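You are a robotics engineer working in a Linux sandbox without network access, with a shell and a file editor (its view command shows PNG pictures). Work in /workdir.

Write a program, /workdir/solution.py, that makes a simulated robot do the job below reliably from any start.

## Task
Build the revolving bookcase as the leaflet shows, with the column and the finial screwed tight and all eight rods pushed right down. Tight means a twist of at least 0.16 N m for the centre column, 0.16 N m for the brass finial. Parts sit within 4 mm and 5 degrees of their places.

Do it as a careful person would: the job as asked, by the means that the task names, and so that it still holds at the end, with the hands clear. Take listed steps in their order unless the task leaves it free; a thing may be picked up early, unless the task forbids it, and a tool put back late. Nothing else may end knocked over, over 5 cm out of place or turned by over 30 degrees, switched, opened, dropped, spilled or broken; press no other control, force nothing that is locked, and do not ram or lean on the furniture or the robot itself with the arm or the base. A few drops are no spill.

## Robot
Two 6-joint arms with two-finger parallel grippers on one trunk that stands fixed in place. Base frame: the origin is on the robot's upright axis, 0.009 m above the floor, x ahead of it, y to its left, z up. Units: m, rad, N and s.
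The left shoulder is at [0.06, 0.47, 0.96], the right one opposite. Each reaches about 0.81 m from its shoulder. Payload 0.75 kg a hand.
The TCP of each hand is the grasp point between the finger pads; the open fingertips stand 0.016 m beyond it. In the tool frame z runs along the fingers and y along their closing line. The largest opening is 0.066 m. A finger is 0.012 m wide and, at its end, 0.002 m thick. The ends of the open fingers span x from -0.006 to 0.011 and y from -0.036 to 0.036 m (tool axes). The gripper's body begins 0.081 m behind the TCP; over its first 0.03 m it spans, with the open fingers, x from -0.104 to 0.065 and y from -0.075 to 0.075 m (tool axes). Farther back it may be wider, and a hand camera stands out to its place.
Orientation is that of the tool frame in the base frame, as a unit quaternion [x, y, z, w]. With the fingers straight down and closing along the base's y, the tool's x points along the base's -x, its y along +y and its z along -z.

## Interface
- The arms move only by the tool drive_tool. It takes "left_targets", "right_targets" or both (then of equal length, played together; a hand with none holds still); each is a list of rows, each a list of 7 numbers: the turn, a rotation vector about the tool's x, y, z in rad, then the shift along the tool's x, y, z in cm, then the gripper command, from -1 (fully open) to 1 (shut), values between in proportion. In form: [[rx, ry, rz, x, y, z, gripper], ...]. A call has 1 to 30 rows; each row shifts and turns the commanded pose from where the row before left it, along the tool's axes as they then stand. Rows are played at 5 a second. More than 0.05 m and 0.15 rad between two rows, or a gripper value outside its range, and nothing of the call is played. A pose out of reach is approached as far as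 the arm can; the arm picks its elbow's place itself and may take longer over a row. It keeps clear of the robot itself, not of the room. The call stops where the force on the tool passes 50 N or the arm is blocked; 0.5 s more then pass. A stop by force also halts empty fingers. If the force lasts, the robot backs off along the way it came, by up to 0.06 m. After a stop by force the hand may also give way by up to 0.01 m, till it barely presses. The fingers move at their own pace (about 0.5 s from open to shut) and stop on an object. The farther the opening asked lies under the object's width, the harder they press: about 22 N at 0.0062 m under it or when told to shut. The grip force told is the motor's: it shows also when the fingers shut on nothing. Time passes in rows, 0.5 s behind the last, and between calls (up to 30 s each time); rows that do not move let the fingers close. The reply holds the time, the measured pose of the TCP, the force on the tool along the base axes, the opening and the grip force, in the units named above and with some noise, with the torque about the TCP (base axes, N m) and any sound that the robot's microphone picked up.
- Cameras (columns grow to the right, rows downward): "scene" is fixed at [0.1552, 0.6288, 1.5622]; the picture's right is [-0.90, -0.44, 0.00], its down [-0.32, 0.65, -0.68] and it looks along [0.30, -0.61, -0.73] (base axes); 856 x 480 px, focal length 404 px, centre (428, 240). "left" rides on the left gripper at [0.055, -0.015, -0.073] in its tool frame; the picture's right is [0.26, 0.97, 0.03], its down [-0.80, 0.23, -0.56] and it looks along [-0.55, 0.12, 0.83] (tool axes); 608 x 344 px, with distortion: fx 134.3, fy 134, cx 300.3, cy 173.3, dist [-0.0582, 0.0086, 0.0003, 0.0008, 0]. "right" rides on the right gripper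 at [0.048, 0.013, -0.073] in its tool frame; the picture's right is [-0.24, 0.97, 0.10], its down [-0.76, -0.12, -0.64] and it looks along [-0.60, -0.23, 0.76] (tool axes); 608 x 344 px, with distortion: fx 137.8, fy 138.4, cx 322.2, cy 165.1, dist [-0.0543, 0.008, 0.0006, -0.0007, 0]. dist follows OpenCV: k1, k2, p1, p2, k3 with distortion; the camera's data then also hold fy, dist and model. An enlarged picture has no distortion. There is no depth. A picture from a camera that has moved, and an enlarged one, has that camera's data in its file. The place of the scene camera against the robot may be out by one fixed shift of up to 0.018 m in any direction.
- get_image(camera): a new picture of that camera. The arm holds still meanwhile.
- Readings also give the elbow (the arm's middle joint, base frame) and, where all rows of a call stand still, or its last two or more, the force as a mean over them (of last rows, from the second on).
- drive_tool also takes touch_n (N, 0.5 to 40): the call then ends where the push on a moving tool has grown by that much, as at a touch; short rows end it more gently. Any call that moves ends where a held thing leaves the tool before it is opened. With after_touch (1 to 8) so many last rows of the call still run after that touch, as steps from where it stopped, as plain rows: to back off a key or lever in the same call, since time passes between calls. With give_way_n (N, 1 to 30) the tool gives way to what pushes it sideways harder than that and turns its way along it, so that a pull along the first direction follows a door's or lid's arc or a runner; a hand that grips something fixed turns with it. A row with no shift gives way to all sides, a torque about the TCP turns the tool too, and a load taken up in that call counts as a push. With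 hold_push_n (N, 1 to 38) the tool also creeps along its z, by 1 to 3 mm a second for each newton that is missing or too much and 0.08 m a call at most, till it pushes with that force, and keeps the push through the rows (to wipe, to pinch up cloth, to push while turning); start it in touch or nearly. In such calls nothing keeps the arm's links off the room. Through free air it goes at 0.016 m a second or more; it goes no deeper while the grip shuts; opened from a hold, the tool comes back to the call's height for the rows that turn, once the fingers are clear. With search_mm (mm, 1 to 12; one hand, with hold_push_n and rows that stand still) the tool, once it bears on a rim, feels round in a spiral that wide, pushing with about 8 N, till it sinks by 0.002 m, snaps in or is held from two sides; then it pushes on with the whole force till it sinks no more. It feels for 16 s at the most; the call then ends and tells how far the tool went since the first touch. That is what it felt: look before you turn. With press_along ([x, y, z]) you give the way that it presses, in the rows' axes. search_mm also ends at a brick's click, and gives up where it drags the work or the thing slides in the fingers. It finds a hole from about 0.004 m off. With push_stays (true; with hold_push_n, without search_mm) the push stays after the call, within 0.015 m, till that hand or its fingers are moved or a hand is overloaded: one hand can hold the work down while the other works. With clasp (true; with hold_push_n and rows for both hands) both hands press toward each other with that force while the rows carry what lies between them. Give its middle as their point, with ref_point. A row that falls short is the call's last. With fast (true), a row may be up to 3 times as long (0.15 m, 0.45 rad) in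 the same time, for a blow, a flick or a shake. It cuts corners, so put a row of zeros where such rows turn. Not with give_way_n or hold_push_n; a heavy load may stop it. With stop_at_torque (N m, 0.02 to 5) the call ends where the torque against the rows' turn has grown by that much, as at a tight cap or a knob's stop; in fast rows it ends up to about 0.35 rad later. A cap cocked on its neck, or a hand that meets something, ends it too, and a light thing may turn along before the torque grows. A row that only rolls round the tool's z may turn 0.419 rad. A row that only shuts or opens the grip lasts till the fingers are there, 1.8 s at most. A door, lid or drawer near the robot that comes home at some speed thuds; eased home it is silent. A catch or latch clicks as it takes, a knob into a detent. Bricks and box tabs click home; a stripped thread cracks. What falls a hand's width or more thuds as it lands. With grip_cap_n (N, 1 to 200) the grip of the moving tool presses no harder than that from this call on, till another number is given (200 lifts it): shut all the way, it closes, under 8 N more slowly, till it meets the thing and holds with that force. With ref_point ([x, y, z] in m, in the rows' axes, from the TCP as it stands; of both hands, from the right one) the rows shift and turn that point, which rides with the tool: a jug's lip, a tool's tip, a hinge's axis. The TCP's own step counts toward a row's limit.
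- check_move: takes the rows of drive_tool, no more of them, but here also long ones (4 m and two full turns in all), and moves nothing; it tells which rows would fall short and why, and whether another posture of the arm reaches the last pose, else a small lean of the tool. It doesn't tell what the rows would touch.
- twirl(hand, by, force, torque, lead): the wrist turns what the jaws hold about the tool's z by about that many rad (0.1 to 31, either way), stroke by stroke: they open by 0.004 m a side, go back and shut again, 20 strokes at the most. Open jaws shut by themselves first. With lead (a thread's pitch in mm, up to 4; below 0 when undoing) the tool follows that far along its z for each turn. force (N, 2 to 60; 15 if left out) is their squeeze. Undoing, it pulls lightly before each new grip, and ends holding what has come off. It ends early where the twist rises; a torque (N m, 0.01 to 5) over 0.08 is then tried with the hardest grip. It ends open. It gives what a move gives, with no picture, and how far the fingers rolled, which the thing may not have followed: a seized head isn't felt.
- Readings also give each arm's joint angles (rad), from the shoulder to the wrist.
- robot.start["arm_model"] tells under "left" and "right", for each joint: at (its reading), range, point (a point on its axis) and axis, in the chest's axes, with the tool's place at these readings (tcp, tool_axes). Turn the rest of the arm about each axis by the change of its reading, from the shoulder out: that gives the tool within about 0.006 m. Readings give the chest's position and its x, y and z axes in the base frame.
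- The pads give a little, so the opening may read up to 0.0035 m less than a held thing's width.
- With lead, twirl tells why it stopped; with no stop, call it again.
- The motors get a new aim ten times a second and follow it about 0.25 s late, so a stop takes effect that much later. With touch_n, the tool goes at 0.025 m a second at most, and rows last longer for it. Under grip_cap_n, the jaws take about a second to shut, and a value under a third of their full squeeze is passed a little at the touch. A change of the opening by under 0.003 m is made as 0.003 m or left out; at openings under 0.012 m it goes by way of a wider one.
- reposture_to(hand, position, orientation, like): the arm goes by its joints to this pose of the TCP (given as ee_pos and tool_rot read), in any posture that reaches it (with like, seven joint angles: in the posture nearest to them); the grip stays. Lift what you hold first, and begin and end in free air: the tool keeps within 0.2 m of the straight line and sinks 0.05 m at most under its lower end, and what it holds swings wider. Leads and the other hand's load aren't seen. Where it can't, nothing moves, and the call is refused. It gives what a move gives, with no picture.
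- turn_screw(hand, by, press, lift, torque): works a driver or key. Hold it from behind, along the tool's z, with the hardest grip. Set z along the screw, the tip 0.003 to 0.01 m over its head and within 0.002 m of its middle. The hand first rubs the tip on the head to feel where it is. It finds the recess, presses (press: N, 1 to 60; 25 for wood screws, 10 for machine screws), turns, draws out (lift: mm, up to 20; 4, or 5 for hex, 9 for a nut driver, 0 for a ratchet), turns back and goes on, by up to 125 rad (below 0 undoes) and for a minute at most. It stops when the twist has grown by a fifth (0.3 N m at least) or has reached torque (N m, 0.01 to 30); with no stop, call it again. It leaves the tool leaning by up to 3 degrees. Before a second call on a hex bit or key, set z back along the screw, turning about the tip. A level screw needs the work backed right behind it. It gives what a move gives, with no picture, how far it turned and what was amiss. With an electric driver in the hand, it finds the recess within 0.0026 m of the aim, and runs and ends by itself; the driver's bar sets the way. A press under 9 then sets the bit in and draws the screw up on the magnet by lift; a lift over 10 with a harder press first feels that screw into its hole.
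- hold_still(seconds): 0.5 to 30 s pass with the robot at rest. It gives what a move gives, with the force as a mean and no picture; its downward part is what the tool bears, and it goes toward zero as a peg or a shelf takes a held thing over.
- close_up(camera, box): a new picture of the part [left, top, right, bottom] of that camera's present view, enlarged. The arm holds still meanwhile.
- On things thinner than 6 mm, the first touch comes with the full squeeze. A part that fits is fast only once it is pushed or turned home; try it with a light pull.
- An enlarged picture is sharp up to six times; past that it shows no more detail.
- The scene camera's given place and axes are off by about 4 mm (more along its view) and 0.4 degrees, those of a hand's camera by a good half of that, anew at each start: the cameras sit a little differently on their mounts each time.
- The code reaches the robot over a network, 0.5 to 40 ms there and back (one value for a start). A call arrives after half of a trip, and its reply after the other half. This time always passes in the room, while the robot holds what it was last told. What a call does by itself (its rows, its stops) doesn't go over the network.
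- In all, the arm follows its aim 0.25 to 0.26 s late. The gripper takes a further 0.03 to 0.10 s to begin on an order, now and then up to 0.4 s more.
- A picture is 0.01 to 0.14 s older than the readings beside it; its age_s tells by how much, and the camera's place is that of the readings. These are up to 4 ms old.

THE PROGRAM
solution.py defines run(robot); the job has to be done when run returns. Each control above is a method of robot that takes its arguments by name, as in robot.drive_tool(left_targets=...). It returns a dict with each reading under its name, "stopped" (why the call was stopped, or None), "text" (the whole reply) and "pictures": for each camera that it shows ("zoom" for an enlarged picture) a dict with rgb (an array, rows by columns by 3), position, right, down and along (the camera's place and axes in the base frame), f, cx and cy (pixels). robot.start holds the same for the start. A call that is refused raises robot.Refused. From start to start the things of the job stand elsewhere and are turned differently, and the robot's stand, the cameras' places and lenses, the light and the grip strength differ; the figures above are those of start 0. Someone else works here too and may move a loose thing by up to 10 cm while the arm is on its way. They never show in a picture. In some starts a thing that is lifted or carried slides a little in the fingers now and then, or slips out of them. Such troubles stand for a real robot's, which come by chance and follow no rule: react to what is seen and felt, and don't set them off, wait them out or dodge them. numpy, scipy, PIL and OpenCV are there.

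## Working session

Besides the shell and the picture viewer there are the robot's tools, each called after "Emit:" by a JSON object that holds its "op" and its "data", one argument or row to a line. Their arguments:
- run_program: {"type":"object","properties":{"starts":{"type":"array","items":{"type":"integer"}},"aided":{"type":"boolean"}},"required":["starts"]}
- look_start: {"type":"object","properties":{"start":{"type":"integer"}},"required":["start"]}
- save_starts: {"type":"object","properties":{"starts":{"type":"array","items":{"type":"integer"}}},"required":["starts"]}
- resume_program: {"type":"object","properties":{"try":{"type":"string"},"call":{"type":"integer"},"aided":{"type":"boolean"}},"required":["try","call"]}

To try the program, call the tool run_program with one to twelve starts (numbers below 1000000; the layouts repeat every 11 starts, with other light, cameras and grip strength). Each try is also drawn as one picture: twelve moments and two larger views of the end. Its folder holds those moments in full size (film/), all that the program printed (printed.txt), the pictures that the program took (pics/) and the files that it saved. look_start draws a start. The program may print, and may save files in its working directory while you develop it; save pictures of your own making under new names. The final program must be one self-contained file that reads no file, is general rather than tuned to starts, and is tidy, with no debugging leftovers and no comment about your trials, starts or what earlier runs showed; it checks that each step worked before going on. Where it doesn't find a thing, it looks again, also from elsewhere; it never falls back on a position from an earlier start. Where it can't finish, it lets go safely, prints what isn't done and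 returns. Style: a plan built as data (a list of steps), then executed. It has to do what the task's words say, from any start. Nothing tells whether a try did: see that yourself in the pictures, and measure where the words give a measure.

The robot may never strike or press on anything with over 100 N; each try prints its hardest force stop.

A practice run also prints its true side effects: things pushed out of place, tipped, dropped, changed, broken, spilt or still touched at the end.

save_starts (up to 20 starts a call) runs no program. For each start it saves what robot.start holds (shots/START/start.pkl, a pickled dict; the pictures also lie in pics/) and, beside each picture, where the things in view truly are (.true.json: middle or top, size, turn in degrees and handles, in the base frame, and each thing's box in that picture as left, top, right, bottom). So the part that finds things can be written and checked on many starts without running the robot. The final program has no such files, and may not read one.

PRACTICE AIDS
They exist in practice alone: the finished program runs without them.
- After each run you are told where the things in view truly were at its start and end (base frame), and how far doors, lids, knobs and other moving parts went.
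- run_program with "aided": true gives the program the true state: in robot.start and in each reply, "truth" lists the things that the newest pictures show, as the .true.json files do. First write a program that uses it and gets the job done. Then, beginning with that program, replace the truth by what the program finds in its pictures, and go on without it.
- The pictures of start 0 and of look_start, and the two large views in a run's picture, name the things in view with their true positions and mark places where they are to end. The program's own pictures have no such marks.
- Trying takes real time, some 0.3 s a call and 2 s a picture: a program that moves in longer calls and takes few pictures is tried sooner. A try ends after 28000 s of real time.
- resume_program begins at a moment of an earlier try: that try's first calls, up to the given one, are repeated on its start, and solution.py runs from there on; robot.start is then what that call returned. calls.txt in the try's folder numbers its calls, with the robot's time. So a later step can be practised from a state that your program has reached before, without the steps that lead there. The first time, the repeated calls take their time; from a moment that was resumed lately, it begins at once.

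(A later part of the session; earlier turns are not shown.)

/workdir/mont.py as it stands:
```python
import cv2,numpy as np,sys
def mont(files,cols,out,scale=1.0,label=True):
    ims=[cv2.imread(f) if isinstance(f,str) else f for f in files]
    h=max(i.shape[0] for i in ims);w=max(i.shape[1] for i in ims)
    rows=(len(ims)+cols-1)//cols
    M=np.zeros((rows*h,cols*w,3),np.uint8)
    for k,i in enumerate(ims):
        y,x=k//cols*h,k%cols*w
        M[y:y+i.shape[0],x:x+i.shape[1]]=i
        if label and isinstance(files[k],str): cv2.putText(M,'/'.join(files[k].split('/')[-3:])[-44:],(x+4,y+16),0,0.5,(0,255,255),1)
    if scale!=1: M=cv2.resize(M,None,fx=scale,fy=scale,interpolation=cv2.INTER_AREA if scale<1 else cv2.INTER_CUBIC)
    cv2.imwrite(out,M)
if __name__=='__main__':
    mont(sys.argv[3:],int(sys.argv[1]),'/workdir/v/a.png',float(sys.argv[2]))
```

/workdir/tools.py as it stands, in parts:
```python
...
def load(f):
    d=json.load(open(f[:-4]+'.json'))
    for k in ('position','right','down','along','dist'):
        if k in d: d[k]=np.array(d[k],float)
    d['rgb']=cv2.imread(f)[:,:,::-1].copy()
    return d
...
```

```bash
cd /workdir; cat runs/006*/printed.txt | cut -c1-170 | sed "s/'size.*'yaw/yaw/"; python3 mont.py 3 0.7 runs/006*/[sz]0*.png
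```

```text
right t 4.0 p [ 0.4011 -0.1543  0.9977] err [ 1.1 -4.3 -2.3] [-1.2 -0.7 -0. ] f [1.  0.3 0.7] tq [-0.02  0.04 -0.03] w 0.0661 0.1  
right t 5.3 p [ 0.4457 -0.1166  0.8544] err [-4.3 -6.6 -5.6] [-1.7  0.4  0.1] f [-3.6 -1.2  0.3] tq [-0.06  0.04  0.03] w 0.0661 0.1  
right t 6.0 p [ 0.4468 -0.1158  0.8529] err [-3.2 -5.8 -7.1] [-1.7  0.4  0.1] f [-2.3 -2.2  0.3] tq [-0.08  0.03  0.02] w 0.0661 0.1  
right t 7.4 p [ 0.5377 -0.0346  0.8591] err [  1.7  -4.6 -10.9] [-1.7  0.2 -0.1] f [-4.  -3.6  0.7] tq [ 0.07 -0.05  0.  ] w 0.0661 0.1  
right t 8.1 p [ 0.538  -0.0341  0.8594] err [  2.   -4.1 -10.6] [-1.6  0.2 -0.1] f [-3.3 -3.8  0.5] tq [ 0.08 -0.02  0.03] w 0.0661 0.0  
right t 9.0 p [ 0.5397 -0.0323  0.7978] err [ 3.7 -2.3 -2.2] [-1.3 -0.2  0.1] f [1.4 0.9 1.1] tq [-0.03  0.05  0.  ] w 0.0661 0.0  
right t 9.8 p [ 0.5397 -0.0324  0.7962] err [ 3.7 -2.4 -3.8] [-1.3 -0.2  0.1] f [1.9 1.4 0.5] tq [-0.06  0.09 -0.01] w 0.0661 0.0  
right t 11.7 p [ 0.5299 -0.0222  0.7946] err [-6.1  7.8 -5.4] [-1.1 -0.3  1.2] f [-5.   2.6  4.6] tq [-0.14 -0.17  0.02] w 0.0119 26.2  
right t 12.5 p [ 0.5294 -0.0221  0.7948] err [-0.6  7.9 -7.2] [-0.7 -0.9  1.2] f [10.4 15.2  1.4] tq [-0.19 -0.14 -0.03] w 0.0119 25.8  
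[{'name': 'bookcase foot', 'centre': [0.536, -0.03, 0.784], yaw': -30.0, 'tilt': 0, 'foot_top_z': [0.74, 0.828]}]
right t 13.2 p [ 0.5266 -0.0253  0.7949] err [ 2.6  4.7 -9.1] [-1.2 -1.1  1.2] f [11.3 14.1  0.8] tq [-0.14 -0.23  0.03] w 0.0119 26.1  
[{'name': 'bookcase foot', 'centre': [0.534, -0.033, 0.784], yaw': -30.0, 'tilt': 0, 'foot_top_z': [0.74, 0.828]}]
right t 13.9 p [ 0.5225 -0.0292  0.7947] err [  4.5   0.8 -11.3] [-1.4 -1.   0.8] f [12.3 13.4  0.9] tq [-0.16 -0.29 -0.01] w 0.0119 25.7  
[{'name': 'bookcase foot', 'centre': [0.53, -0.037, 0.784], yaw': -29.0, 'tilt': 0, 'foot_top_z': [0.74, 0.828]}]
right t 14.7 p [ 0.5178 -0.0327  0.7947] err [  5.8  -2.7 -13.3] [-1.7 -0.8  0.8] f [13.  10.8 -0.8] tq [-0.16 -0.26  0.01] w 0.0119 25.9  
[{'name': 'bookcase foot', 'centre': [0.526, -0.04, 0.784], yaw': -28.0, 'tilt': 0, 'foot_top_z': [0.74, 0.828]}]
right t 15.4 p [ 0.5133 -0.0358  0.7943] err [  7.3  -5.8 -15.7] [-1.7 -0.8  0.4] f [11.6 10.4 -0.4] tq [-0.18 -0.19  0.03] w 0.0119 26.7  
[{'name': 'bookcase foot', 'centre': [0.522, -0.043, 0.784], yaw': -28.0, 'tilt': 0, 'foot_top_z': [0.74, 0.828]}]
right t 16.1 p [ 0.5088 -0.0382  0.7945] err [  8.8  -8.2 -17.5] [-2.  -0.6  0.2] f [14.1 10.7 -1.3] tq [-0.16 -0.18 -0.02] w 0.0119 25.7  
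[{'name': 'bookcase foot', 'centre': [0.518, -0.045, 0.784], yaw': -27.0, 'tilt': 0, 'foot_top_z': [0.74, 0.828]}]
right t 16.9 p [ 0.5032 -0.0408  0.7944] err [  9.2 -10.8 -19.6] [-2.3 -0.3 -0. ] f [14.7  7.8 -2.3] tq [-0.12 -0.2  -0.04] w 0.0119 26.3  
[{'name': 'bookcase foot', 'centre': [0.513, -0.048, 0.784], yaw': -27.0, 'tilt': 0, 'foot_top_z': [0.74, 0.828]}]
right t 17.6 p [ 0.4989 -0.0423  0.7946] err [ 10.9 -12.3 -21.4] [-2.3 -0.3 -0.3] f [15.1  7.6 -2.9] tq [-0.18 -0.19 -0.05] w 0.0119 26.0  
[{'name': 'bookcase foot', 'centre': [0.508, -0.049, 0.784], yaw': -26.0, 'tilt': 0, 'foot_top_z': [0.74, 0.828]}]
right t 18.4 p [ 0.4955 -0.0436  0.7946] err [  7.5 -13.6 -29.4] [-2.8  0.2 -0.3] f [12.6  6.8 -6.9] tq [ 0.03 -0.31  0.04] w 0.0119 25.3  
[{'name': 'bookcase foot', 'centre': [0.505, -0.051, 0.784], yaw': -26.0, 'tilt': 0, 'foot_top_z': [0.74, 0.828]}]
right t 19.1 p [ 0.4929 -0.0446  0.7947] err [  4.9 -14.6 -37.3] [-3.4  0.9 -0.4] f [11.2  6.5 -8.4] tq [-0.02 -0.3   0.01] w 0.0119 26.6  
[{'name': 'bookcase foot', 'centre': [0.502, -0.052, 0.784], yaw': -26.0, 'tilt': 0, 'foot_top_z': [0.74, 0.828]}]
right t 19.8 p [ 0.49   -0.0458  0.7948] err [  2.  -15.8 -45.2] [-4.   1.6 -0.4] f [10.1  5.4 -9.6] tq [ 0.   -0.26  0.04] w 0.0119 26.0  
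[{'name': 'bookcase foot', 'centre': [0.499, -0.053, 0.784], yaw': -25.0, 'tilt': 0, 'foot_top_z': [0.74, 0.828]}]
right t 20.6 p [ 0.4869 -0.0474  0.7954] err [ -1.1 -17.4 -52.6] [-4.9  2.3 -0.3] f [  7.3   3.8 -12. ] tq [-0.06 -0.22  0.02] w 0.0119 25.9  
[{'name': 'bookcase foot', 'centre': [0.496, -0.054, 0.784], yaw': -25.0, 'tilt': 0, 'foot_top_z': [0.74, 0.828]}]
right t 21.3 p [ 0.4856 -0.048   0.7953] err [ -2.4 -18.  -60.7] [-5.3  2.7 -0.4] f [  8.    3.3 -11.1] tq [-0.04 -0.22  0.02] w 0.0119 25.9  
[{'name': 'bookcase foot', 'centre': [0.494, -0.054, 0.784], yaw': -24.0, 'tilt': 0, 'foot_top_z': [0.74, 0.828]}]
right t 22.1 p [ 0.4843 -0.0488  0.7956] err [ -3.7 -18.8 -68.4] [-5.8  3.3 -0.2] f [  7.6   4.2 -13. ] tq [-0.02 -0.22  0.05] w 0.0119 26.6  
[{'name': 'bookcase foot', 'centre': [0.493, -0.055, 0.784], yaw': -24.0, 'tilt': 0, 'foot_top_z': [0.74, 0.828]}]
right t 22.8 p [ 0.4829 -0.0495  0.7957] err [ -5.1 -19.5 -76.3] [-6.3  3.9 -0.3] f [  9.3   7.3 -12.4] tq [ 0.05 -0.25  0.02] w 0.0119 26.2  
[{'name': 'bookcase foot', 'centre': [0.491, -0.056, 0.784], yaw': -24.0, 'tilt': 0, 'foot_top_z': [0.74, 0.828]}]
right t 23.5 p [ 0.4812 -0.0506  0.7958] err [ -6.8 -20.6 -84.2] [-6.9  4.6 -0.2] f [  8.8   5.7 -16.4] tq [ 0.   -0.2  -0.01] w 0.0119 25.5  
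[{'name': 'bookcase foot', 'centre': [0.489, -0.057, 0.784], yaw': -24.0, 'tilt': 0, 'foot_top_z': [0.74, 0.828]}]
right t 25.7 p [ 0.4886 -0.0382  0.7947] err [ 0.6 -8.2 -5.3] [-2.6  0.   0.5] f [ -9.6 -11.    9.5] tq [-0.37  0.03  0.02] w 0.0119 25.9  
right t 27.2 p [ 0.4887 -0.0362  0.7922] err [ 0.7 -6.2 -7.8] [-1.7  0.   0.1] f [-2.1 -1.4  0.9] tq [-0.04 -0.01  0.02] w 0.0661 0.1  
right t 28.3 p [ 0.4842 -0.0352  0.8659] err [ -3.8  -5.2 -34.1] [-3.3  1.6 -0. ] f [-0.8  0.5 -1.8] tq [ 0.04 -0.05  0.01] w 0.0661 0.0  
```

View /workdir/v/a.png

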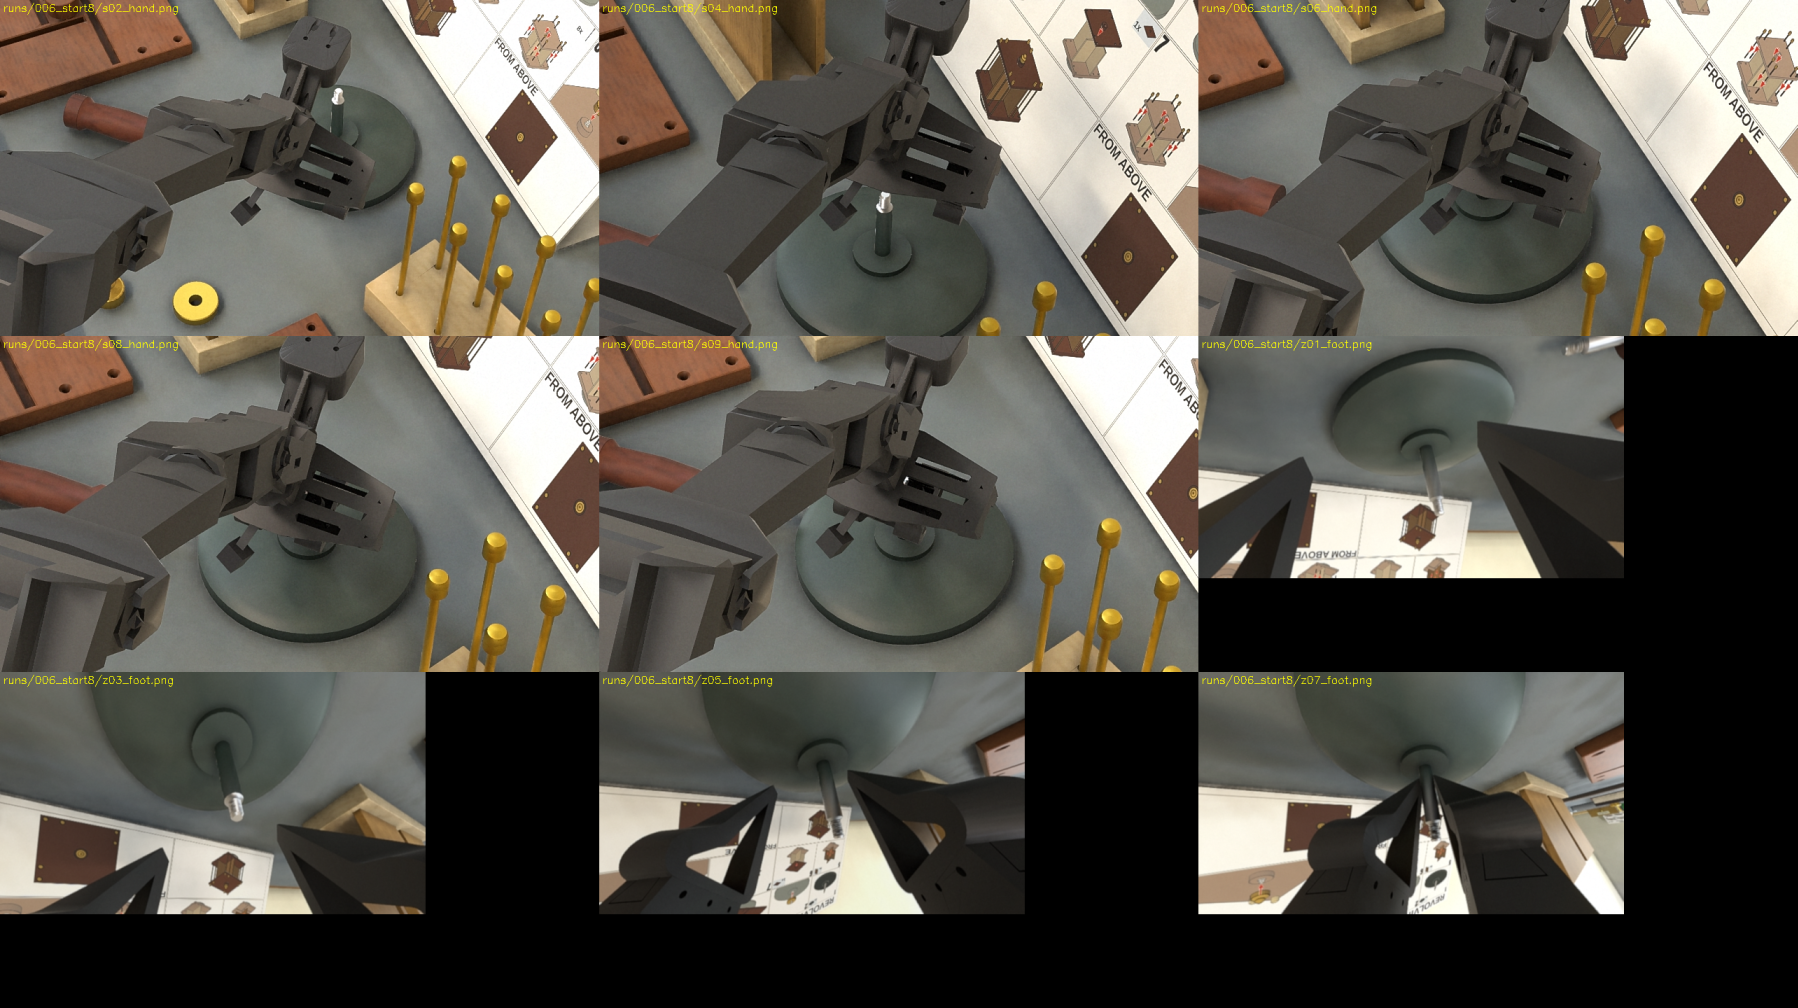

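```bash
cd /workdir; cat > src/a_geom.py <<'E'
"""Builds the revolving bookcase with two soft arms, guided by fitting part models to pictures."""
import cv2
import numpy as np
from scipy.spatial.transform import Rotation

MM = 0.001
DEG = np.pi / 180
EX, EY, EZ = np.eye(3)


# ---------------------------------------------------------------- geometry

def norm(v):
    return float(np.linalg.norm(v))


def unit(v):
    v = np.asarray(v, float)
    return v / np.maximum(np.linalg.norm(v, axis=-1, keepdims=True), 1e-12)


def turn(vector):
    return cv2.Rodrigues(np.asarray(vector, float))[0]


def turn_of(matrix):
    return Rotation.from_matrix(matrix).as_rotvec()


def pose(place=(0, 0, 0), axes=np.eye(3)):
    out = np.eye(4)
    out[:3, :3], out[:3, 3] = axes, place
    return out


def upright(place, yaw=0.0):
    return pose(place, turn(EZ * yaw))


def inverse(frame):
    return pose(-frame[:3, :3].T @ frame[:3, 3], frame[:3, :3].T)


def apply(frame, points):
    return np.asarray(points, float) @ frame[:3, :3].T + frame[:3, 3]


def shifted(frame, shift):
    return pose(frame[:3, 3] + shift, frame[:3, :3])


def nudged(frame, step):
    """The frame shifted by step[:3] and turned about its own origin by step[3:], in world axes."""
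    return pose(frame[:3, 3] + step[:3], turn(step[3:]) @ frame[:3, :3])


def gap(goal, frame):
    """The step that nudges the frame onto the goal."""
    return np.r_[goal[:3, 3] - frame[:3, 3], turn_of(goal[:3, :3] @ frame[:3, :3].T)]


def bearing(v):
    return float(np.arctan2(v[1], v[0]))


def heading(angle):
    return np.array([np.cos(angle), np.sin(angle), 0.0])


def wrap(angle, period=2 * np.pi):
    return (angle + period / 2) % period - period / 2


def level(v):
    return np.array([v[0], v[1], 0.0])


def tilt(frame):
    return float(np.arccos(np.clip(frame[2, 2], -1, 1)))


def swing(a, b):
    """The smallest rotation that takes the direction a to b."""
    axis = np.cross(a, b)
    return turn(unit(axis) * np.arctan2(norm(axis), np.dot(a, b)))
E
cat > src/b_shapes.py <<'E'


# ---------------------------------------------------------------- shapes (in mm, at nominal size)

RED, OAK, BRASS, IRON, STEEL, PINE, HOLLOW, HAND = range(8)
OUTLINE, CREASE, RIM = range(3)


def edge_rows(points, tangents, outward, kind, material):
    """Edge samples as rows: point, tangent, outward direction, kind of edge, material."""
    rows = np.empty((len(points), 11))
    rows[:, :3], rows[:, 3:6], rows[:, 6:9], rows[:, 9], rows[:, 10] = points, tangents, outward, kind, material
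    return rows


def line_rows(a, b, outward, kind, material, spacing):
    count = int(np.clip(round(norm(b - a) / spacing), 0, 160))
    share = (np.arange(count) + 0.5) / max(count, 1)
    return edge_rows(a + share[:, None] * (b - a), unit(b - a), outward, kind, material)


class Block:
    """A box with bevelled edges."""

    def __init__(self, low, high, material, bevel=1.0):
        self.low, self.high = np.array(low, float), np.array(high, float)
        self.material, self.bevel = material, bevel

    def corners(self):
        return np.array([np.where([i & 1, i & 2, i & 4], self.high, self.low) for i in range(8)])

    def edges(self, eye, spacing):
        middle, half = (self.low + self.high) / 2, (self.high - self.low) / 2 - self.bevel
        rows = []
        for k in range(3):
            along, first, second = np.roll(np.eye(3), -k, axis=0)
            for a, b in ((first, second), (first, -second), (-first, second), (-first, -second)):
                core = middle + (a + b) * half
                faces = int((eye - core) @ a > self.bevel) + int((eye - core) @ b > self.bevel)
                if faces:
                    outward = unit(np.cross(along, eye - core))
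                    outward *= np.sign(outward @ (a + b)) or 1
                    centre = core + self.bevel * (outward if faces == 1 else unit(a + b))
                    rows.append(line_rows(centre - along * half, centre + along * half, outward,
                                          OUTLINE if faces == 1 else CREASE, self.material, spacing))
        return rows

    def hit(self, eye, rays):
        rays = np.where(np.abs(rays) < 1e-12, 1e-12, rays)
        a, b = (self.low - eye) / rays, (self.high - eye) / rays
        near, far = np.minimum(a, b).max(1), np.maximum(a, b).min(1)
        return np.where((near < far) & (near > 0), near, np.inf), np.full(len(rays), self.material)


class Turned:
    """A solid of revolution about z; the profile lists radius, height and the material from there on."""

    def __init__(self, *profile):
        self.r, self.z, self.material = np.array(profile, float).T
        self.normal = unit(np.c_[np.diff(self.z), -np.diff(self.r)])

    def corners(self):
        ring = np.array([heading(a) for a in np.arange(8) * np.pi / 4])
        return np.concatenate([r * ring + z * EZ for r, z in zip(self.r, self.z)])

    def edges(self, eye, spacing):
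        away, facing = max(norm(eye[:2]), 1e-6), bearing(eye)
        rows = []
        for i, (out, up) in enumerate(self.normal):
            if out > 0.05 and self.material[i] != HOLLOW:
                limit = (self.r[i] - up / out * (eye[2] - self.z[i])) / away
                for side in (1, -1) if abs(limit) < 1 else ():
                    radial = heading(facing + side * np.arccos(limit))
                    a, b = (self.r[j] * radial + self.z[j] * EZ for j in (i, i + 1))
                    rows.append(line_rows(a, b, out * radial + up * EZ, OUTLINE, self.material[i], spacing))
            if i and self.r[i] > 0 and self.normal[i - 1, 0] * up - self.normal[i - 1, 1] * out > 0:
                rows.append(self.ridge(i, eye, spacing))
        return rows

    def ridge(self, i, eye, spacing):
        count = int(np.clip(2 * np.pi * self.r[i] / spacing, 8, 240))
        angle = np.arange(count) * 2 * np.pi / count
        radial = np.c_[np.cos(angle), np.sin(angle), np.zeros(count)]
        points = self.r[i] * radial + self.z[i] * EZ
        before, after = (out * radial + up * EZ for out, up in self.normal[i - 1:i + 1])
        first, second = (((eye - points) * n).sum(1) > 0 for n in (before, after))
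        tangents = np.cross(EZ, radial)
        if self.material[i] == HOLLOW:
            return edge_rows(points, tangents, -radial, RIM, self.material[i - 1])[first]
        if self.material[i - 1] == HOLLOW:
            return edge_rows(points, tangents, -radial, RIM, self.material[i])[second]
        rows = edge_rows(points, tangents, before + after, np.where(first & second, CREASE, OUTLINE),
                         np.where(first, self.material[i - 1], self.material[i]))
        return rows[first | second if self.normal[i - 1] @ self.normal[i] < 0.5 else first ^ second]

    def hit(self, eye, rays):
        out, up = self.normal.T
        r0, r1, z0, z1 = self.r[:-1], self.r[1:], self.z[:-1], self.z[1:]
        rise = np.where(np.abs(rays[:, 2:]) < 1e-12, 1e-12, rays[:, 2:])
        aa, ab, bb = (rays[:, :2] ** 2).sum(1)[:, None], (rays[:, :2] @ eye[:2])[:, None], eye[:2] @ eye[:2]
        flat = np.abs(out) < 0.02
        slope = -up / np.where(flat, 1, out)
        base = r0 + slope * (eye[2] - z0)
        a, b, c = aa - (slope * rise) ** 2, ab - base * slope * rise, bb - base ** 2
        with np.errstate(invalid="ignore", divide="ignore"):
            reach = np.where(flat, (z0 - eye[2]) / rise, (-b - np.sign(out) * np.sqrt(b * b - a * c)) / a)
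            height, radius = eye[2] + reach * rise, np.sqrt(aa * reach ** 2 + 2 * ab * reach + bb)
            inside = np.where(flat, (radius - r0) * (radius - r1), (height - z0) * (height - z1)) <= 0
            reach = np.where(inside & (reach > 0), reach, np.inf)
        return reach.min(1), self.material[reach.argmin(1)]


class Recesses:
    """The dark mouths of a board's rod holes and grooves, repeated at each quarter turn."""

    def __init__(self, hole_height, hole_radius, groove_height=None):
        self.hole_height, self.hole_radius, self.groove_height = hole_height, hole_radius, groove_height

    def corners(self):
        return np.zeros((0, 3))

    def edges(self, eye, spacing):
        if eye[2] < self.hole_height + 0.3 * norm(eye[:2]):
            return []
        count = int(np.clip(12 * self.hole_radius / spacing, 6, 20))
        radial = np.array([heading(a) for a in np.arange(count) * 2 * np.pi / count])
        rows = [edge_rows(hole + self.hole_height * EZ + self.hole_radius * radial, np.cross(EZ, radial), -radial, RIM, RED)
                for hole in ROD_HOLES]
        for groove in GROOVES if self.groove_height else ():
            for side in (1, -1):
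                for a, b, inward in (([-59, 4.4, 0], [59, 4.4, 0], -EY), ([60.5, -3, 0], [60.5, 3, 0], -EX)):
                    a, b = apply(groove, side * np.array([a, b])) + self.groove_height * EZ
                    rows.append(line_rows(a, b, groove[:3, :3] @ inward * side, RIM, RED, 1.5 * spacing))
        return rows

    def hit(self, eye, rays):
        return np.full(len(rays), np.inf), np.zeros(len(rays))


QUARTERS = [upright((0, 0, 0), k * np.pi / 2) for k in range(4)]
ROD_HOLES = np.array([apply(quarter, hole) for quarter in QUARTERS for hole in ([98.7, 57.3, 0], [98.7, 98.7, 0])])
GROOVES = [quarter @ pose([44.5, 25.5, 0]) for quarter in QUARTERS]

SHAPES = {
    "shelf": [Block([-110, -110, 0], [110, 110, 17], RED), Recesses(15.5, 4.0, 16),
              Turned((19, 17, RED), (19, 39, RED), (18, 40, RED), (6.4, 40, HOLLOW), (6.4, 17, HOLLOW))],
    "top": [Block([-110, -110, 0], [110, 110, 10], RED), Recesses(8.5, 3.4),
            Turned((19, 10, RED), (19, 27, RED), (18, 28, RED), (6.4, 28, HOLLOW), (6.4, 10, HOLLOW))],
}
E
cat > src/c_vision.py <<'E'


# ---------------------------------------------------------------- pictures and edges

def ramp(value, zero, one):
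    return np.clip((value - zero) / (one - zero), 0, 1)


def tones(rgb):
    """Log brightness, redness (red over green) and yellowness (green over blue)."""
    logs = np.log(rgb + np.float32(8))
    return np.log(rgb.mean(-1) + np.float32(8)), logs[..., 0] - logs[..., 1], logs[..., 1] - logs[..., 2]


def likeness(material, bright, red, yellow):
    """How well tones suit a material, from 0 to 1."""
    if material == RED:
        return ramp(red, 0.1, 0.24) * ramp(red - 0.8 * yellow, -0.06, 0.08)
    if material == OAK:
        return ramp(red + yellow, 0.25, 0.5) * ramp(red - yellow, 0.2, 0.04)
    if material == BRASS:
        return ramp(yellow, 0.22, 0.5) * ramp(yellow - red, 0.08, 0.3)
    if material == PINE:
        return ramp(red + yellow, 0.15, 0.32) * ramp(red - yellow, 0.12, 0.0)
    if material == IRON:
        return ramp(red, 0.12, 0.04) * ramp(yellow, 0.35, 0.2)
    return ramp(np.abs(red) + np.abs(yellow), 0.6, 0.3)


def colour_cast(rgb):
    """The gains that make the picture's greyish parts grey."""
    pixels = cv2.resize(rgb, None, fx=0.25, fy=0.25, interpolation=cv2.INTER_AREA).reshape(-1, 3).astype(np.float32)
    bright, red, yellow = tones(pixels)
    usable = (bright > np.log(40)) & (bright < np.log(190))
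    centre = np.zeros(2)
    for width in (0.25, 0.15, 0.1, 0.07):
        near = usable & (np.hypot(red - centre[0], yellow - centre[1]) < width)
        if near.sum() > 50:
            centre = np.array([np.median(red[near]), np.median(yellow[near])])
    return np.exp([-centre[0], 0, centre[1]]).astype(np.float32)


class View:
    """An undistorted picture and the estimated pose of its camera."""

    def __init__(self, picture, frame, gains, camera=None):
        self.rgb = cv2.GaussianBlur(picture["rgb"].astype(np.float32), (0, 0), 0.7) * gains
        self.f, self.centre = float(picture["f"]), np.array([picture["cx"], picture["cy"]], float) - 0.5
        self.size = np.array(self.rgb.shape[1::-1])
        self.frame, self.camera = frame, camera
        self.blurred = {1: self.rgb}

    def project(self, points):
        local = apply(inverse(self.frame), points)
        return self.f * local[..., :2] / np.maximum(local[..., 2:], 1e-3) + self.centre

    def rays(self, pixels):
        flat = (np.asarray(pixels, float) - self.centre) / self.f
        return unit(np.concatenate([flat, np.ones_like(flat[..., :1])], -1) @ self.frame[:3, :3].T)

    def on_level(self, pixels, height):
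        rays = self.rays(pixels)
        return self.frame[:3, 3] + rays * (height - self.frame[2, 3]) / np.minimum(rays[..., 2:], -1e-3)

    def shows(self, pixels, margin=2):
        return ((pixels > margin) & (pixels < self.size - 1 - margin)).all(-1)

    def sample(self, pixels, coarse=1):
        if coarse not in self.blurred:
            self.blurred[coarse] = cv2.GaussianBlur(self.rgb, (0, 0), 0.55 * coarse)
        grid = pixels.reshape(len(pixels), -1, 2).astype(np.float32)
        out = cv2.remap(self.blurred[coarse], grid, None, cv2.INTER_LINEAR, borderMode=cv2.BORDER_REPLICATE)
        return out.reshape(*pixels.shape[:-1], 3)


class Body:
    """A shape at a pose."""

    def __init__(self, kind, frame, size=1.0):
        self.kind, self.frame, self.size = kind, frame, size
        self.shapes = SHAPES[kind]

    @property
    def place(self):
        return self.frame[:3, 3].copy()

    @property
    def axis(self):
        return self.frame[:3, 2].copy()

    @property
    def yaw(self):
        return bearing(self.frame[:3, 0])

    def at(self, points):
        return apply(self.frame, np.asarray(points, float) * self.size * MM)

    def local(self, points):
        return apply(inverse(self.frame), points) / (self.size * MM)

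    def corners(self):
        return self.at(np.concatenate([shape.corners() for shape in self.shapes]))


def cast_rays(eye, rays, bodies):
    """The distance and the material at which each ray first meets one of the bodies."""
    reach, material = np.full(len(rays), np.inf), np.full(len(rays), -1)
    for body in bodies:
        local_eye, local_rays = body.local(eye), rays @ body.frame[:3, :3] / (body.size * MM)
        for shape in body.shapes:
            distance, found = shape.hit(local_eye, local_rays)
            material = np.where(distance < reach, found, material)
            reach = np.minimum(reach, distance)
    return reach, material


class Edges:
    """The edges of a body that a view should show, and how well the picture bears them out nearby."""

    def __init__(self, view, body, others, spacing=6.0):
        eye = view.frame[:3, 3]
        corners = body.corners()
        distance = max(norm(corners.mean(0) - eye), 0.05)
        step = min(spacing * distance / view.f, np.ptp(corners, axis=0).max() / 12) / MM
        rows = np.concatenate([np.zeros((0, 11))] + [r for shape in body.shapes for r in shape.edges(body.local(eye), step)])
        rows = rows[view.shows(view.project(body.at(rows[:, :3])), 4)]
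        points = body.at(rows[:, :3])
        pixels = view.project(points)
        along = unit(view.project(body.at(rows[:, :3] + 0.1 * rows[:, 3:6])) - pixels)
        across = along[:, ::-1] * [1, -1]
        outward = view.project(body.at(rows[:, :3] + 0.1 * rows[:, 6:9])) - pixels
        across *= np.where((across * outward).sum(1) < 0, -1, 1)[:, None]
        depth = np.linalg.norm(points - eye, axis=1)
        beside = view.rays(pixels + 2 * across)
        own, behind = cast_rays(eye, beside, [body])
        foreign, backdrop = cast_rays(eye, beside, others)
        front = np.minimum(cast_rays(eye, unit(points - eye), [body])[0] + 4 * MM,
                           cast_rays(eye, view.rays(pixels - 2 * across), others)[0])
        backdrop = np.where(own < foreign, behind, backdrop)
        kind = np.where((rows[:, 9] == OUTLINE) & (backdrop == rows[:, 10]), CREASE, rows[:, 9])
        seen = (front > depth - 2 * MM) & (foreign > depth - 3 * MM - 6 * depth / view.f)
        self.view, self.body = view, body
        self.points, self.pixels, self.across = rows[seen, :3], pixels[seen], across[seen]
        self.kind, self.material = kind[seen], rows[seen, 10]

    def __len__(self):
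        return len(self.points)

    def scan(self, reach):
        """Scores every offset, up to reach pixels across each edge, as the edge's true place."""
        coarse = int(np.clip(np.ceil(reach / 28), 1, 6))
        half = int(np.ceil(reach / coarse))
        offsets = np.arange(-half - 3, half + 4) * coarse
        along = self.across[:, ::-1] * [1, -1]
        line = self.pixels[:, None] + offsets[:, None] * self.across[:, None]
        strips = self.view.sample(line[:, None] + (np.array([-1.5, 0, 1.5]) * coarse)[:, None, None] * along[:, None, None], coarse)
        rgb = strips.mean(1)
        bright, red, yellow = tones(rgb)
        inner, outer, middle = np.s_[:, 1:-5], np.s_[:, 5:-1], np.s_[:, 3:-3]
        darker = bright[inner] - bright[outer]
        tint = np.hypot(red[inner] - red[outer], 0.7 * (yellow[inner] - yellow[outer]))
        change = rgb[:, 2:] - rgb[:, :-2]
        slope = np.linalg.norm(change, axis=-1)
        score = np.zeros_like(darker)
        for material in np.unique(self.material):
            rows = self.material == material
            like = likeness(material, bright[rows], red[rows], yellow[rows])
            kind = self.kind[rows, None]
            shade = darker[rows]
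            if material == IRON:
                outline = np.maximum(-shade, 0.4 * shade) * 0.6 + 1.5 * tint[rows]
            elif material == STEEL:
                outline = np.hypot(0.5 * shade, tint[rows])
            else:
                outline = np.hypot(0.2 * shade, tint[rows]) * (1 - 0.7 * like[outer])
            strength = np.where(kind == OUTLINE, outline, np.where(kind == RIM, 0.4 * np.maximum(shade, 0), 0.4 * np.abs(shade)))
            score[rows] = like[inner] * strength ** 2 / (strength ** 2 + 0.13 ** 2)
        sideways = np.linalg.norm(strips[:, 2] - strips[:, 0], axis=-1)[middle] / 1.5
        score *= ramp(sideways / (slope[:, 2:-2] + 3), 1.0, 0.5) * self.view.shows(line[middle])
        self.offsets, self.score, self.slope, self.coarse = offsets[3:-3], score, slope[:, 1:-1], coarse

    def match(self, expected, spread):
        """The best offset near the expected one for each edge sample, and its score."""
        before, here, after = self.slope[:, :-2], self.slope[:, 1:-1], self.slope[:, 2:]
        score = self.score * ((here >= before) & (here >= after))
        best = (score * np.exp(-0.5 * ((self.offsets - expected[:, None]) / spread[:, None]) ** 2)).argmax(1)
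        pick = np.arange(len(best)), best
        bend = np.minimum(before[pick] + after[pick] - 2 * here[pick], -1e-6)
        return self.offsets[best] + self.coarse * np.clip(0.5 * (before[pick] - after[pick]) / bend, -0.5, 0.5), score[pick]
E
cat > dev.py <<'E'
import glob,sys,pickle,time,json
exec(''.join(open(f).read() for f in sorted(glob.glob('/workdir/src/*.py'))),globals())
np.set_printoptions(precision=3,suppress=True,linewidth=200)
from mont import mont
def picframe(p):
    U,_,V=np.linalg.svd(np.array([p['right'],p['down'],p['along']]).T)
    return pose(p['position'],U@V)
def draw(view,bodies,others=(),k=1,spacing=4):
    im=cv2.resize(np.clip(view.rgb,0,255).astype(np.uint8)[:,:,::-1],None,fx=k,fy=k,interpolation=cv2.INTER_CUBIC).copy()
    for b in bodies:
        e=Edges(view,b,[o for o in list(bodies)+list(others) if o is not b],spacing)
        for p,kd in zip(e.pixels,e.kind):
            cv2.circle(im,tuple(np.round(((p+0.5)*k-0.5)*16).astype(int)),14,[(0,255,0),(255,255,0),(255,0,255)][int(kd)],-1,cv2.LINE_AA,4)
    return im
E
cat > t2.py <<'E'
from dev import *
def jac(e):
    v=e.view;X=e.body.at(e.points);l=apply(inverse(v.frame),X)
    g=np.c_[e.across,-(e.across*l[:,:2]).sum(1)/l[:,2]]*v.f/l[:,2:]@v.frame[:3,:3].T
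    return np.c_[g,np.cross(X-e.body.place,g)]
def fit(v,b,reach):
    e=Edges(v,b,[]);e.scan(reach*1.5)
    sc=cv2.GaussianBlur(cv2.dilate(e.score,np.ones((1,5))),(7,1),2)
    g=np.arange(-reach,reach+1,2.);S=np.stack(np.meshgrid(g,g),-1).reshape(-1,2)
    idx=np.clip(np.round((e.across@S.T-e.offsets[0])/e.coarse).astype(int),0,len(e.offsets)-1)
    s=S[np.take_along_axis(sc,idx,1).sum(0).argmax()]
    c=v.project(b.place);Rr=swing(v.rays(c),v.rays(c+s));C=v.frame[:3,3]
    b.frame=pose(C+Rr@(b.place-C),Rr@b.frame[:3,:3])
    for spread in (10,8,6,4,3,2,1.5,1.5):
        e=Edges(v,b,[]);e.scan(spread*2.5)
        off,sc=e.match(np.zeros(len(e)),np.full(len(e),spread));J=jac(e);d=np.zeros(6)
        for it in range(4):
            r=off-J@d;w=sc*np.where(e.kind==CREASE,0.3,1)/(1+(r/(0.4*spread))**2)**2
            d=np.linalg.solve(J.T@(J*w[:,None])+np.eye(6)*1e2*spread**2,J.T@(w*off))
        b.frame=nudged(b.frame,d)
    r=off-J@d
    return np.mean((np.abs(r)<1)&(sc>0.3)),np.sqrt(np.diag(np.linalg.inv(J.T@(J*w[:,None])+1e-3*np.eye(6))))
if __name__=='__main__':
  ims=[]
  for s in (8,0,9):
    D=pickle.load(open(f'runs/005_start{s}/sweep.pkl','rb'));res=[]
    t=time.time()
    for i,o in enumerate(D['out']):
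        T=D['T'][o['name']];size=T['size'][0]/0.22
        F0=upright([*T['centre'][:2],T['foot_top_z'][0]],T['yaw']*DEG)
        b=Body('shelf' if 'shelf' in o['name'] else 'top',F0.copy(),size)
        v=View(o['pic'],picframe(o['pic']),colour_cast(o['pic']['rgb']))
        q,sd=fit(v,b,v.f*0.14)
        true=F0@inverse(b.frame)@v.frame
        tool=true@inverse(v.frame)@pose(o['p'],o['R'])
        res.append(dict(h=o['h'],name=o['name'],q=o['q'],read=pose(o['p'],o['R']),tool=tool,qual=q,sd=sd,cam=v.frame,F0=F0,f=o['f'],cmd=pose(o['cp'],o['cR'])))
        g=gap(tool,pose(o['p'],o['R']))
        if i%14==0: print(s,i,o['h'],'%.2f'%q,g[:3]/MM,g[3:]/DEG,'tool',o['R'].T@g[:3]/MM,o['R'].T@g[3:]/DEG)
        if i in (12,71): ims.append(draw(v,[b],k=1.5))
    print(time.time()-t,np.percentile([r['qual'] for r in res],[5,10,25,50,75]))
    pickle.dump(res,open(f'exp/sweep{s}.pkl','wb'))
  mont(ims,2,'v/a.png')
E
python3 t2.py
```

```text
8 0 left 0.61 [ 0.183  0.745 -1.929] [ 0.399 -0.033 -0.476] tool [ 0.859 -0.338  1.86 ] [-0.114  0.135  0.596]
8 14 left 0.90 [-0.818 -2.542 -1.228] [ 0.027 -0.405 -0.615] tool [-0.919 -1.542  2.328] [-0.158  0.036  0.719]
8 28 left 0.81 [-0.674 -1.93  -2.202] [-0.138 -0.205 -0.523] tool [ 1.414 -1.542  2.157] [ 0.24  -0.131  0.51 ]
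8 42 left 0.97 [ 0.453 -1.473 -1.541] [-0.081  0.022 -0.409] tool [-1.068 -1.131  1.526] [ 0.076 -0.015  0.41 ]
8 56 left 0.89 [ 1.668 -3.688 -1.79 ] [ 0.145  0.135 -0.434] tool [-1.933 -3.39   2.088] [-0.085  0.165  0.439]
8 70 right 0.84 [-0.41  -1.393  3.991] [ 2.913  0.941 -0.169] tool [-0.59   0.907 -4.107] [-2.574  0.965  1.357]
8 84 right 0.61 [ 6.121 -5.484  6.772] [ 0.629  2.977 -0.346] tool [-0.847 -6.338 -8.515] [-2.573  1.308  1.022]
8 98 right 0.80 [-0.194 -5.211  3.241] [ 0.868  2.64  -0.911] tool [-3.491 -3.973 -3.118] [1.198 2.529 0.848]
8 112 right 0.95 [ 0.667 -4.378  2.391] [ 1.554  2.905 -1.729] tool [ 1.594 -4.195 -2.279] [-2.803  1.813  1.643]
8 126 right 0.93 [-3.034 -3.66   2.246] [ 1.137  2.254 -2.719] tool [ 1.144 -4.616 -2.242] [-0.016  2.539  2.705]
5.075803756713867 [0.613 0.646 0.753 0.829 0.902]
0 0 left 0.91 [ 4.339 -2.643 -1.824] [ 2.187 -0.523  0.944] tool [-3.826  3.34   1.828] [-1.177  1.912 -0.952]
0 14 left 0.65 [ 3.124 -7.41  -2.465] [ 2.135 -0.506  0.187] tool [-5.665  0.015  6.216] [-1.364  1.692  0.355]
0 28 left 0.91 [ 2.362  3.22  -2.403] [ 2.111 -1.285  0.689] tool [-4.023 -0.016  2.353] [-0.196 -2.461 -0.696]
0 42 left 0.95 [ 5.628 -2.708 -1.937] [ 1.963 -1.345  1.481] tool [-6.11   1.242  1.971] [-2.389  0.092 -1.464]
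0 56 left 0.91 [ 4.686 -5.066 -2.717] [ 1.747 -1.952  0.845] tool [-6.368  2.59   2.783] [-2.454  0.939 -0.819]
0 70 right 0.84 [-1.379 -2.147 -2.251] [-2.002 -1.683  0.478] tool [-0.438 -2.477  2.291] [ 0.289 -2.604 -0.449]
0 84 right 0.80 [ 3.003  6.088 -0.347] [-2.519 -2.668  0.612] tool [-0.744 -6.143  2.813] [-0.734  3.189 -1.77 ]
0 98 right 0.98 [ 1.515 -6.977 -2.406] [-2.359 -1.081  1.798] tool [-2.403 -6.679  2.527] [ 2.184 -1.41  -1.791]
0 112 right 0.74 [ 4.701 -6.133 -2.946] [-2.766 -0.128  1.717] tool [ 7.743 -2.11   1.997] [-1.081  2.366 -1.961]
0 126 right 0.70 [ 0.629 -6.772 -1.846] [-2.512 -1.556  2.591] tool [ 3.919 -5.641  1.577] [ 2.431  0.086 -3.087]
5.227753162384033 [0.636 0.657 0.756 0.839 0.908]
9 0 left 0.77 [-0.134  1.392  7.138] [ 2.253 -2.4   -2.363] tool [ 0.489  3.21  -6.509] [-2.738  0.083  2.986]
9 14 left 0.61 [-5.552 -7.022 -0.6  ] [ 0.397 -3.565 -2.15 ] tool [ 2.319 -7.727  3.925] [-1.502 -1.818  3.453]
9 28 left 0.92 [ 3.097 -3.407  2.13 ] [ 1.604 -1.81  -3.189] tool [-4.095 -2.167 -2.069] [-2.101 -1.11   3.221]
9 42 left 0.91 [ 2.747 -0.312  1.436] [ 1.767 -2.475 -3.682] tool [ 2.257  1.616 -1.415] [0.368 2.96  3.729]
9 56 left 0.92 [ 1.558 -5.808  0.759] [ 1.523 -2.041 -3.311] tool [-0.507 -6.005 -0.646] [-1.122 -2.217  3.357]
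9 70 right 0.68 [-3.874 -1.111  2.528] [ 0.235  0.783 -4.495] tool [ 2.896  2.821 -2.507] [-0.852  0.199  4.484]
9 84 right 0.53 [-5.85   4.963  5.833] [ 0.325  4.18  -2.572] tool [-1.118  9.501 -1.172] [-0.776  0.902  4.773]
9 98 right 0.85 [ 1.586 -7.74  -0.106] [-0.744  1.538 -4.406] tool [-7.882  0.458  0.313] [ 1.749 -0.444  4.368]
9 112 right 0.97 [ 4.509 -6.953 -1.075] [ 0.358  1.969 -4.322] tool [-0.25  -8.271  1.166] [-1.378  1.545  4.289]
9 126 right 0.69 [ 3.419  0.249 -2.765] [ 0.562  1.921 -4.341] tool [-3.369 -0.56   2.781] [-1.008  1.786  4.318]
5.4550862312316895 [0.628 0.677 0.764 0.83  0.927]
```

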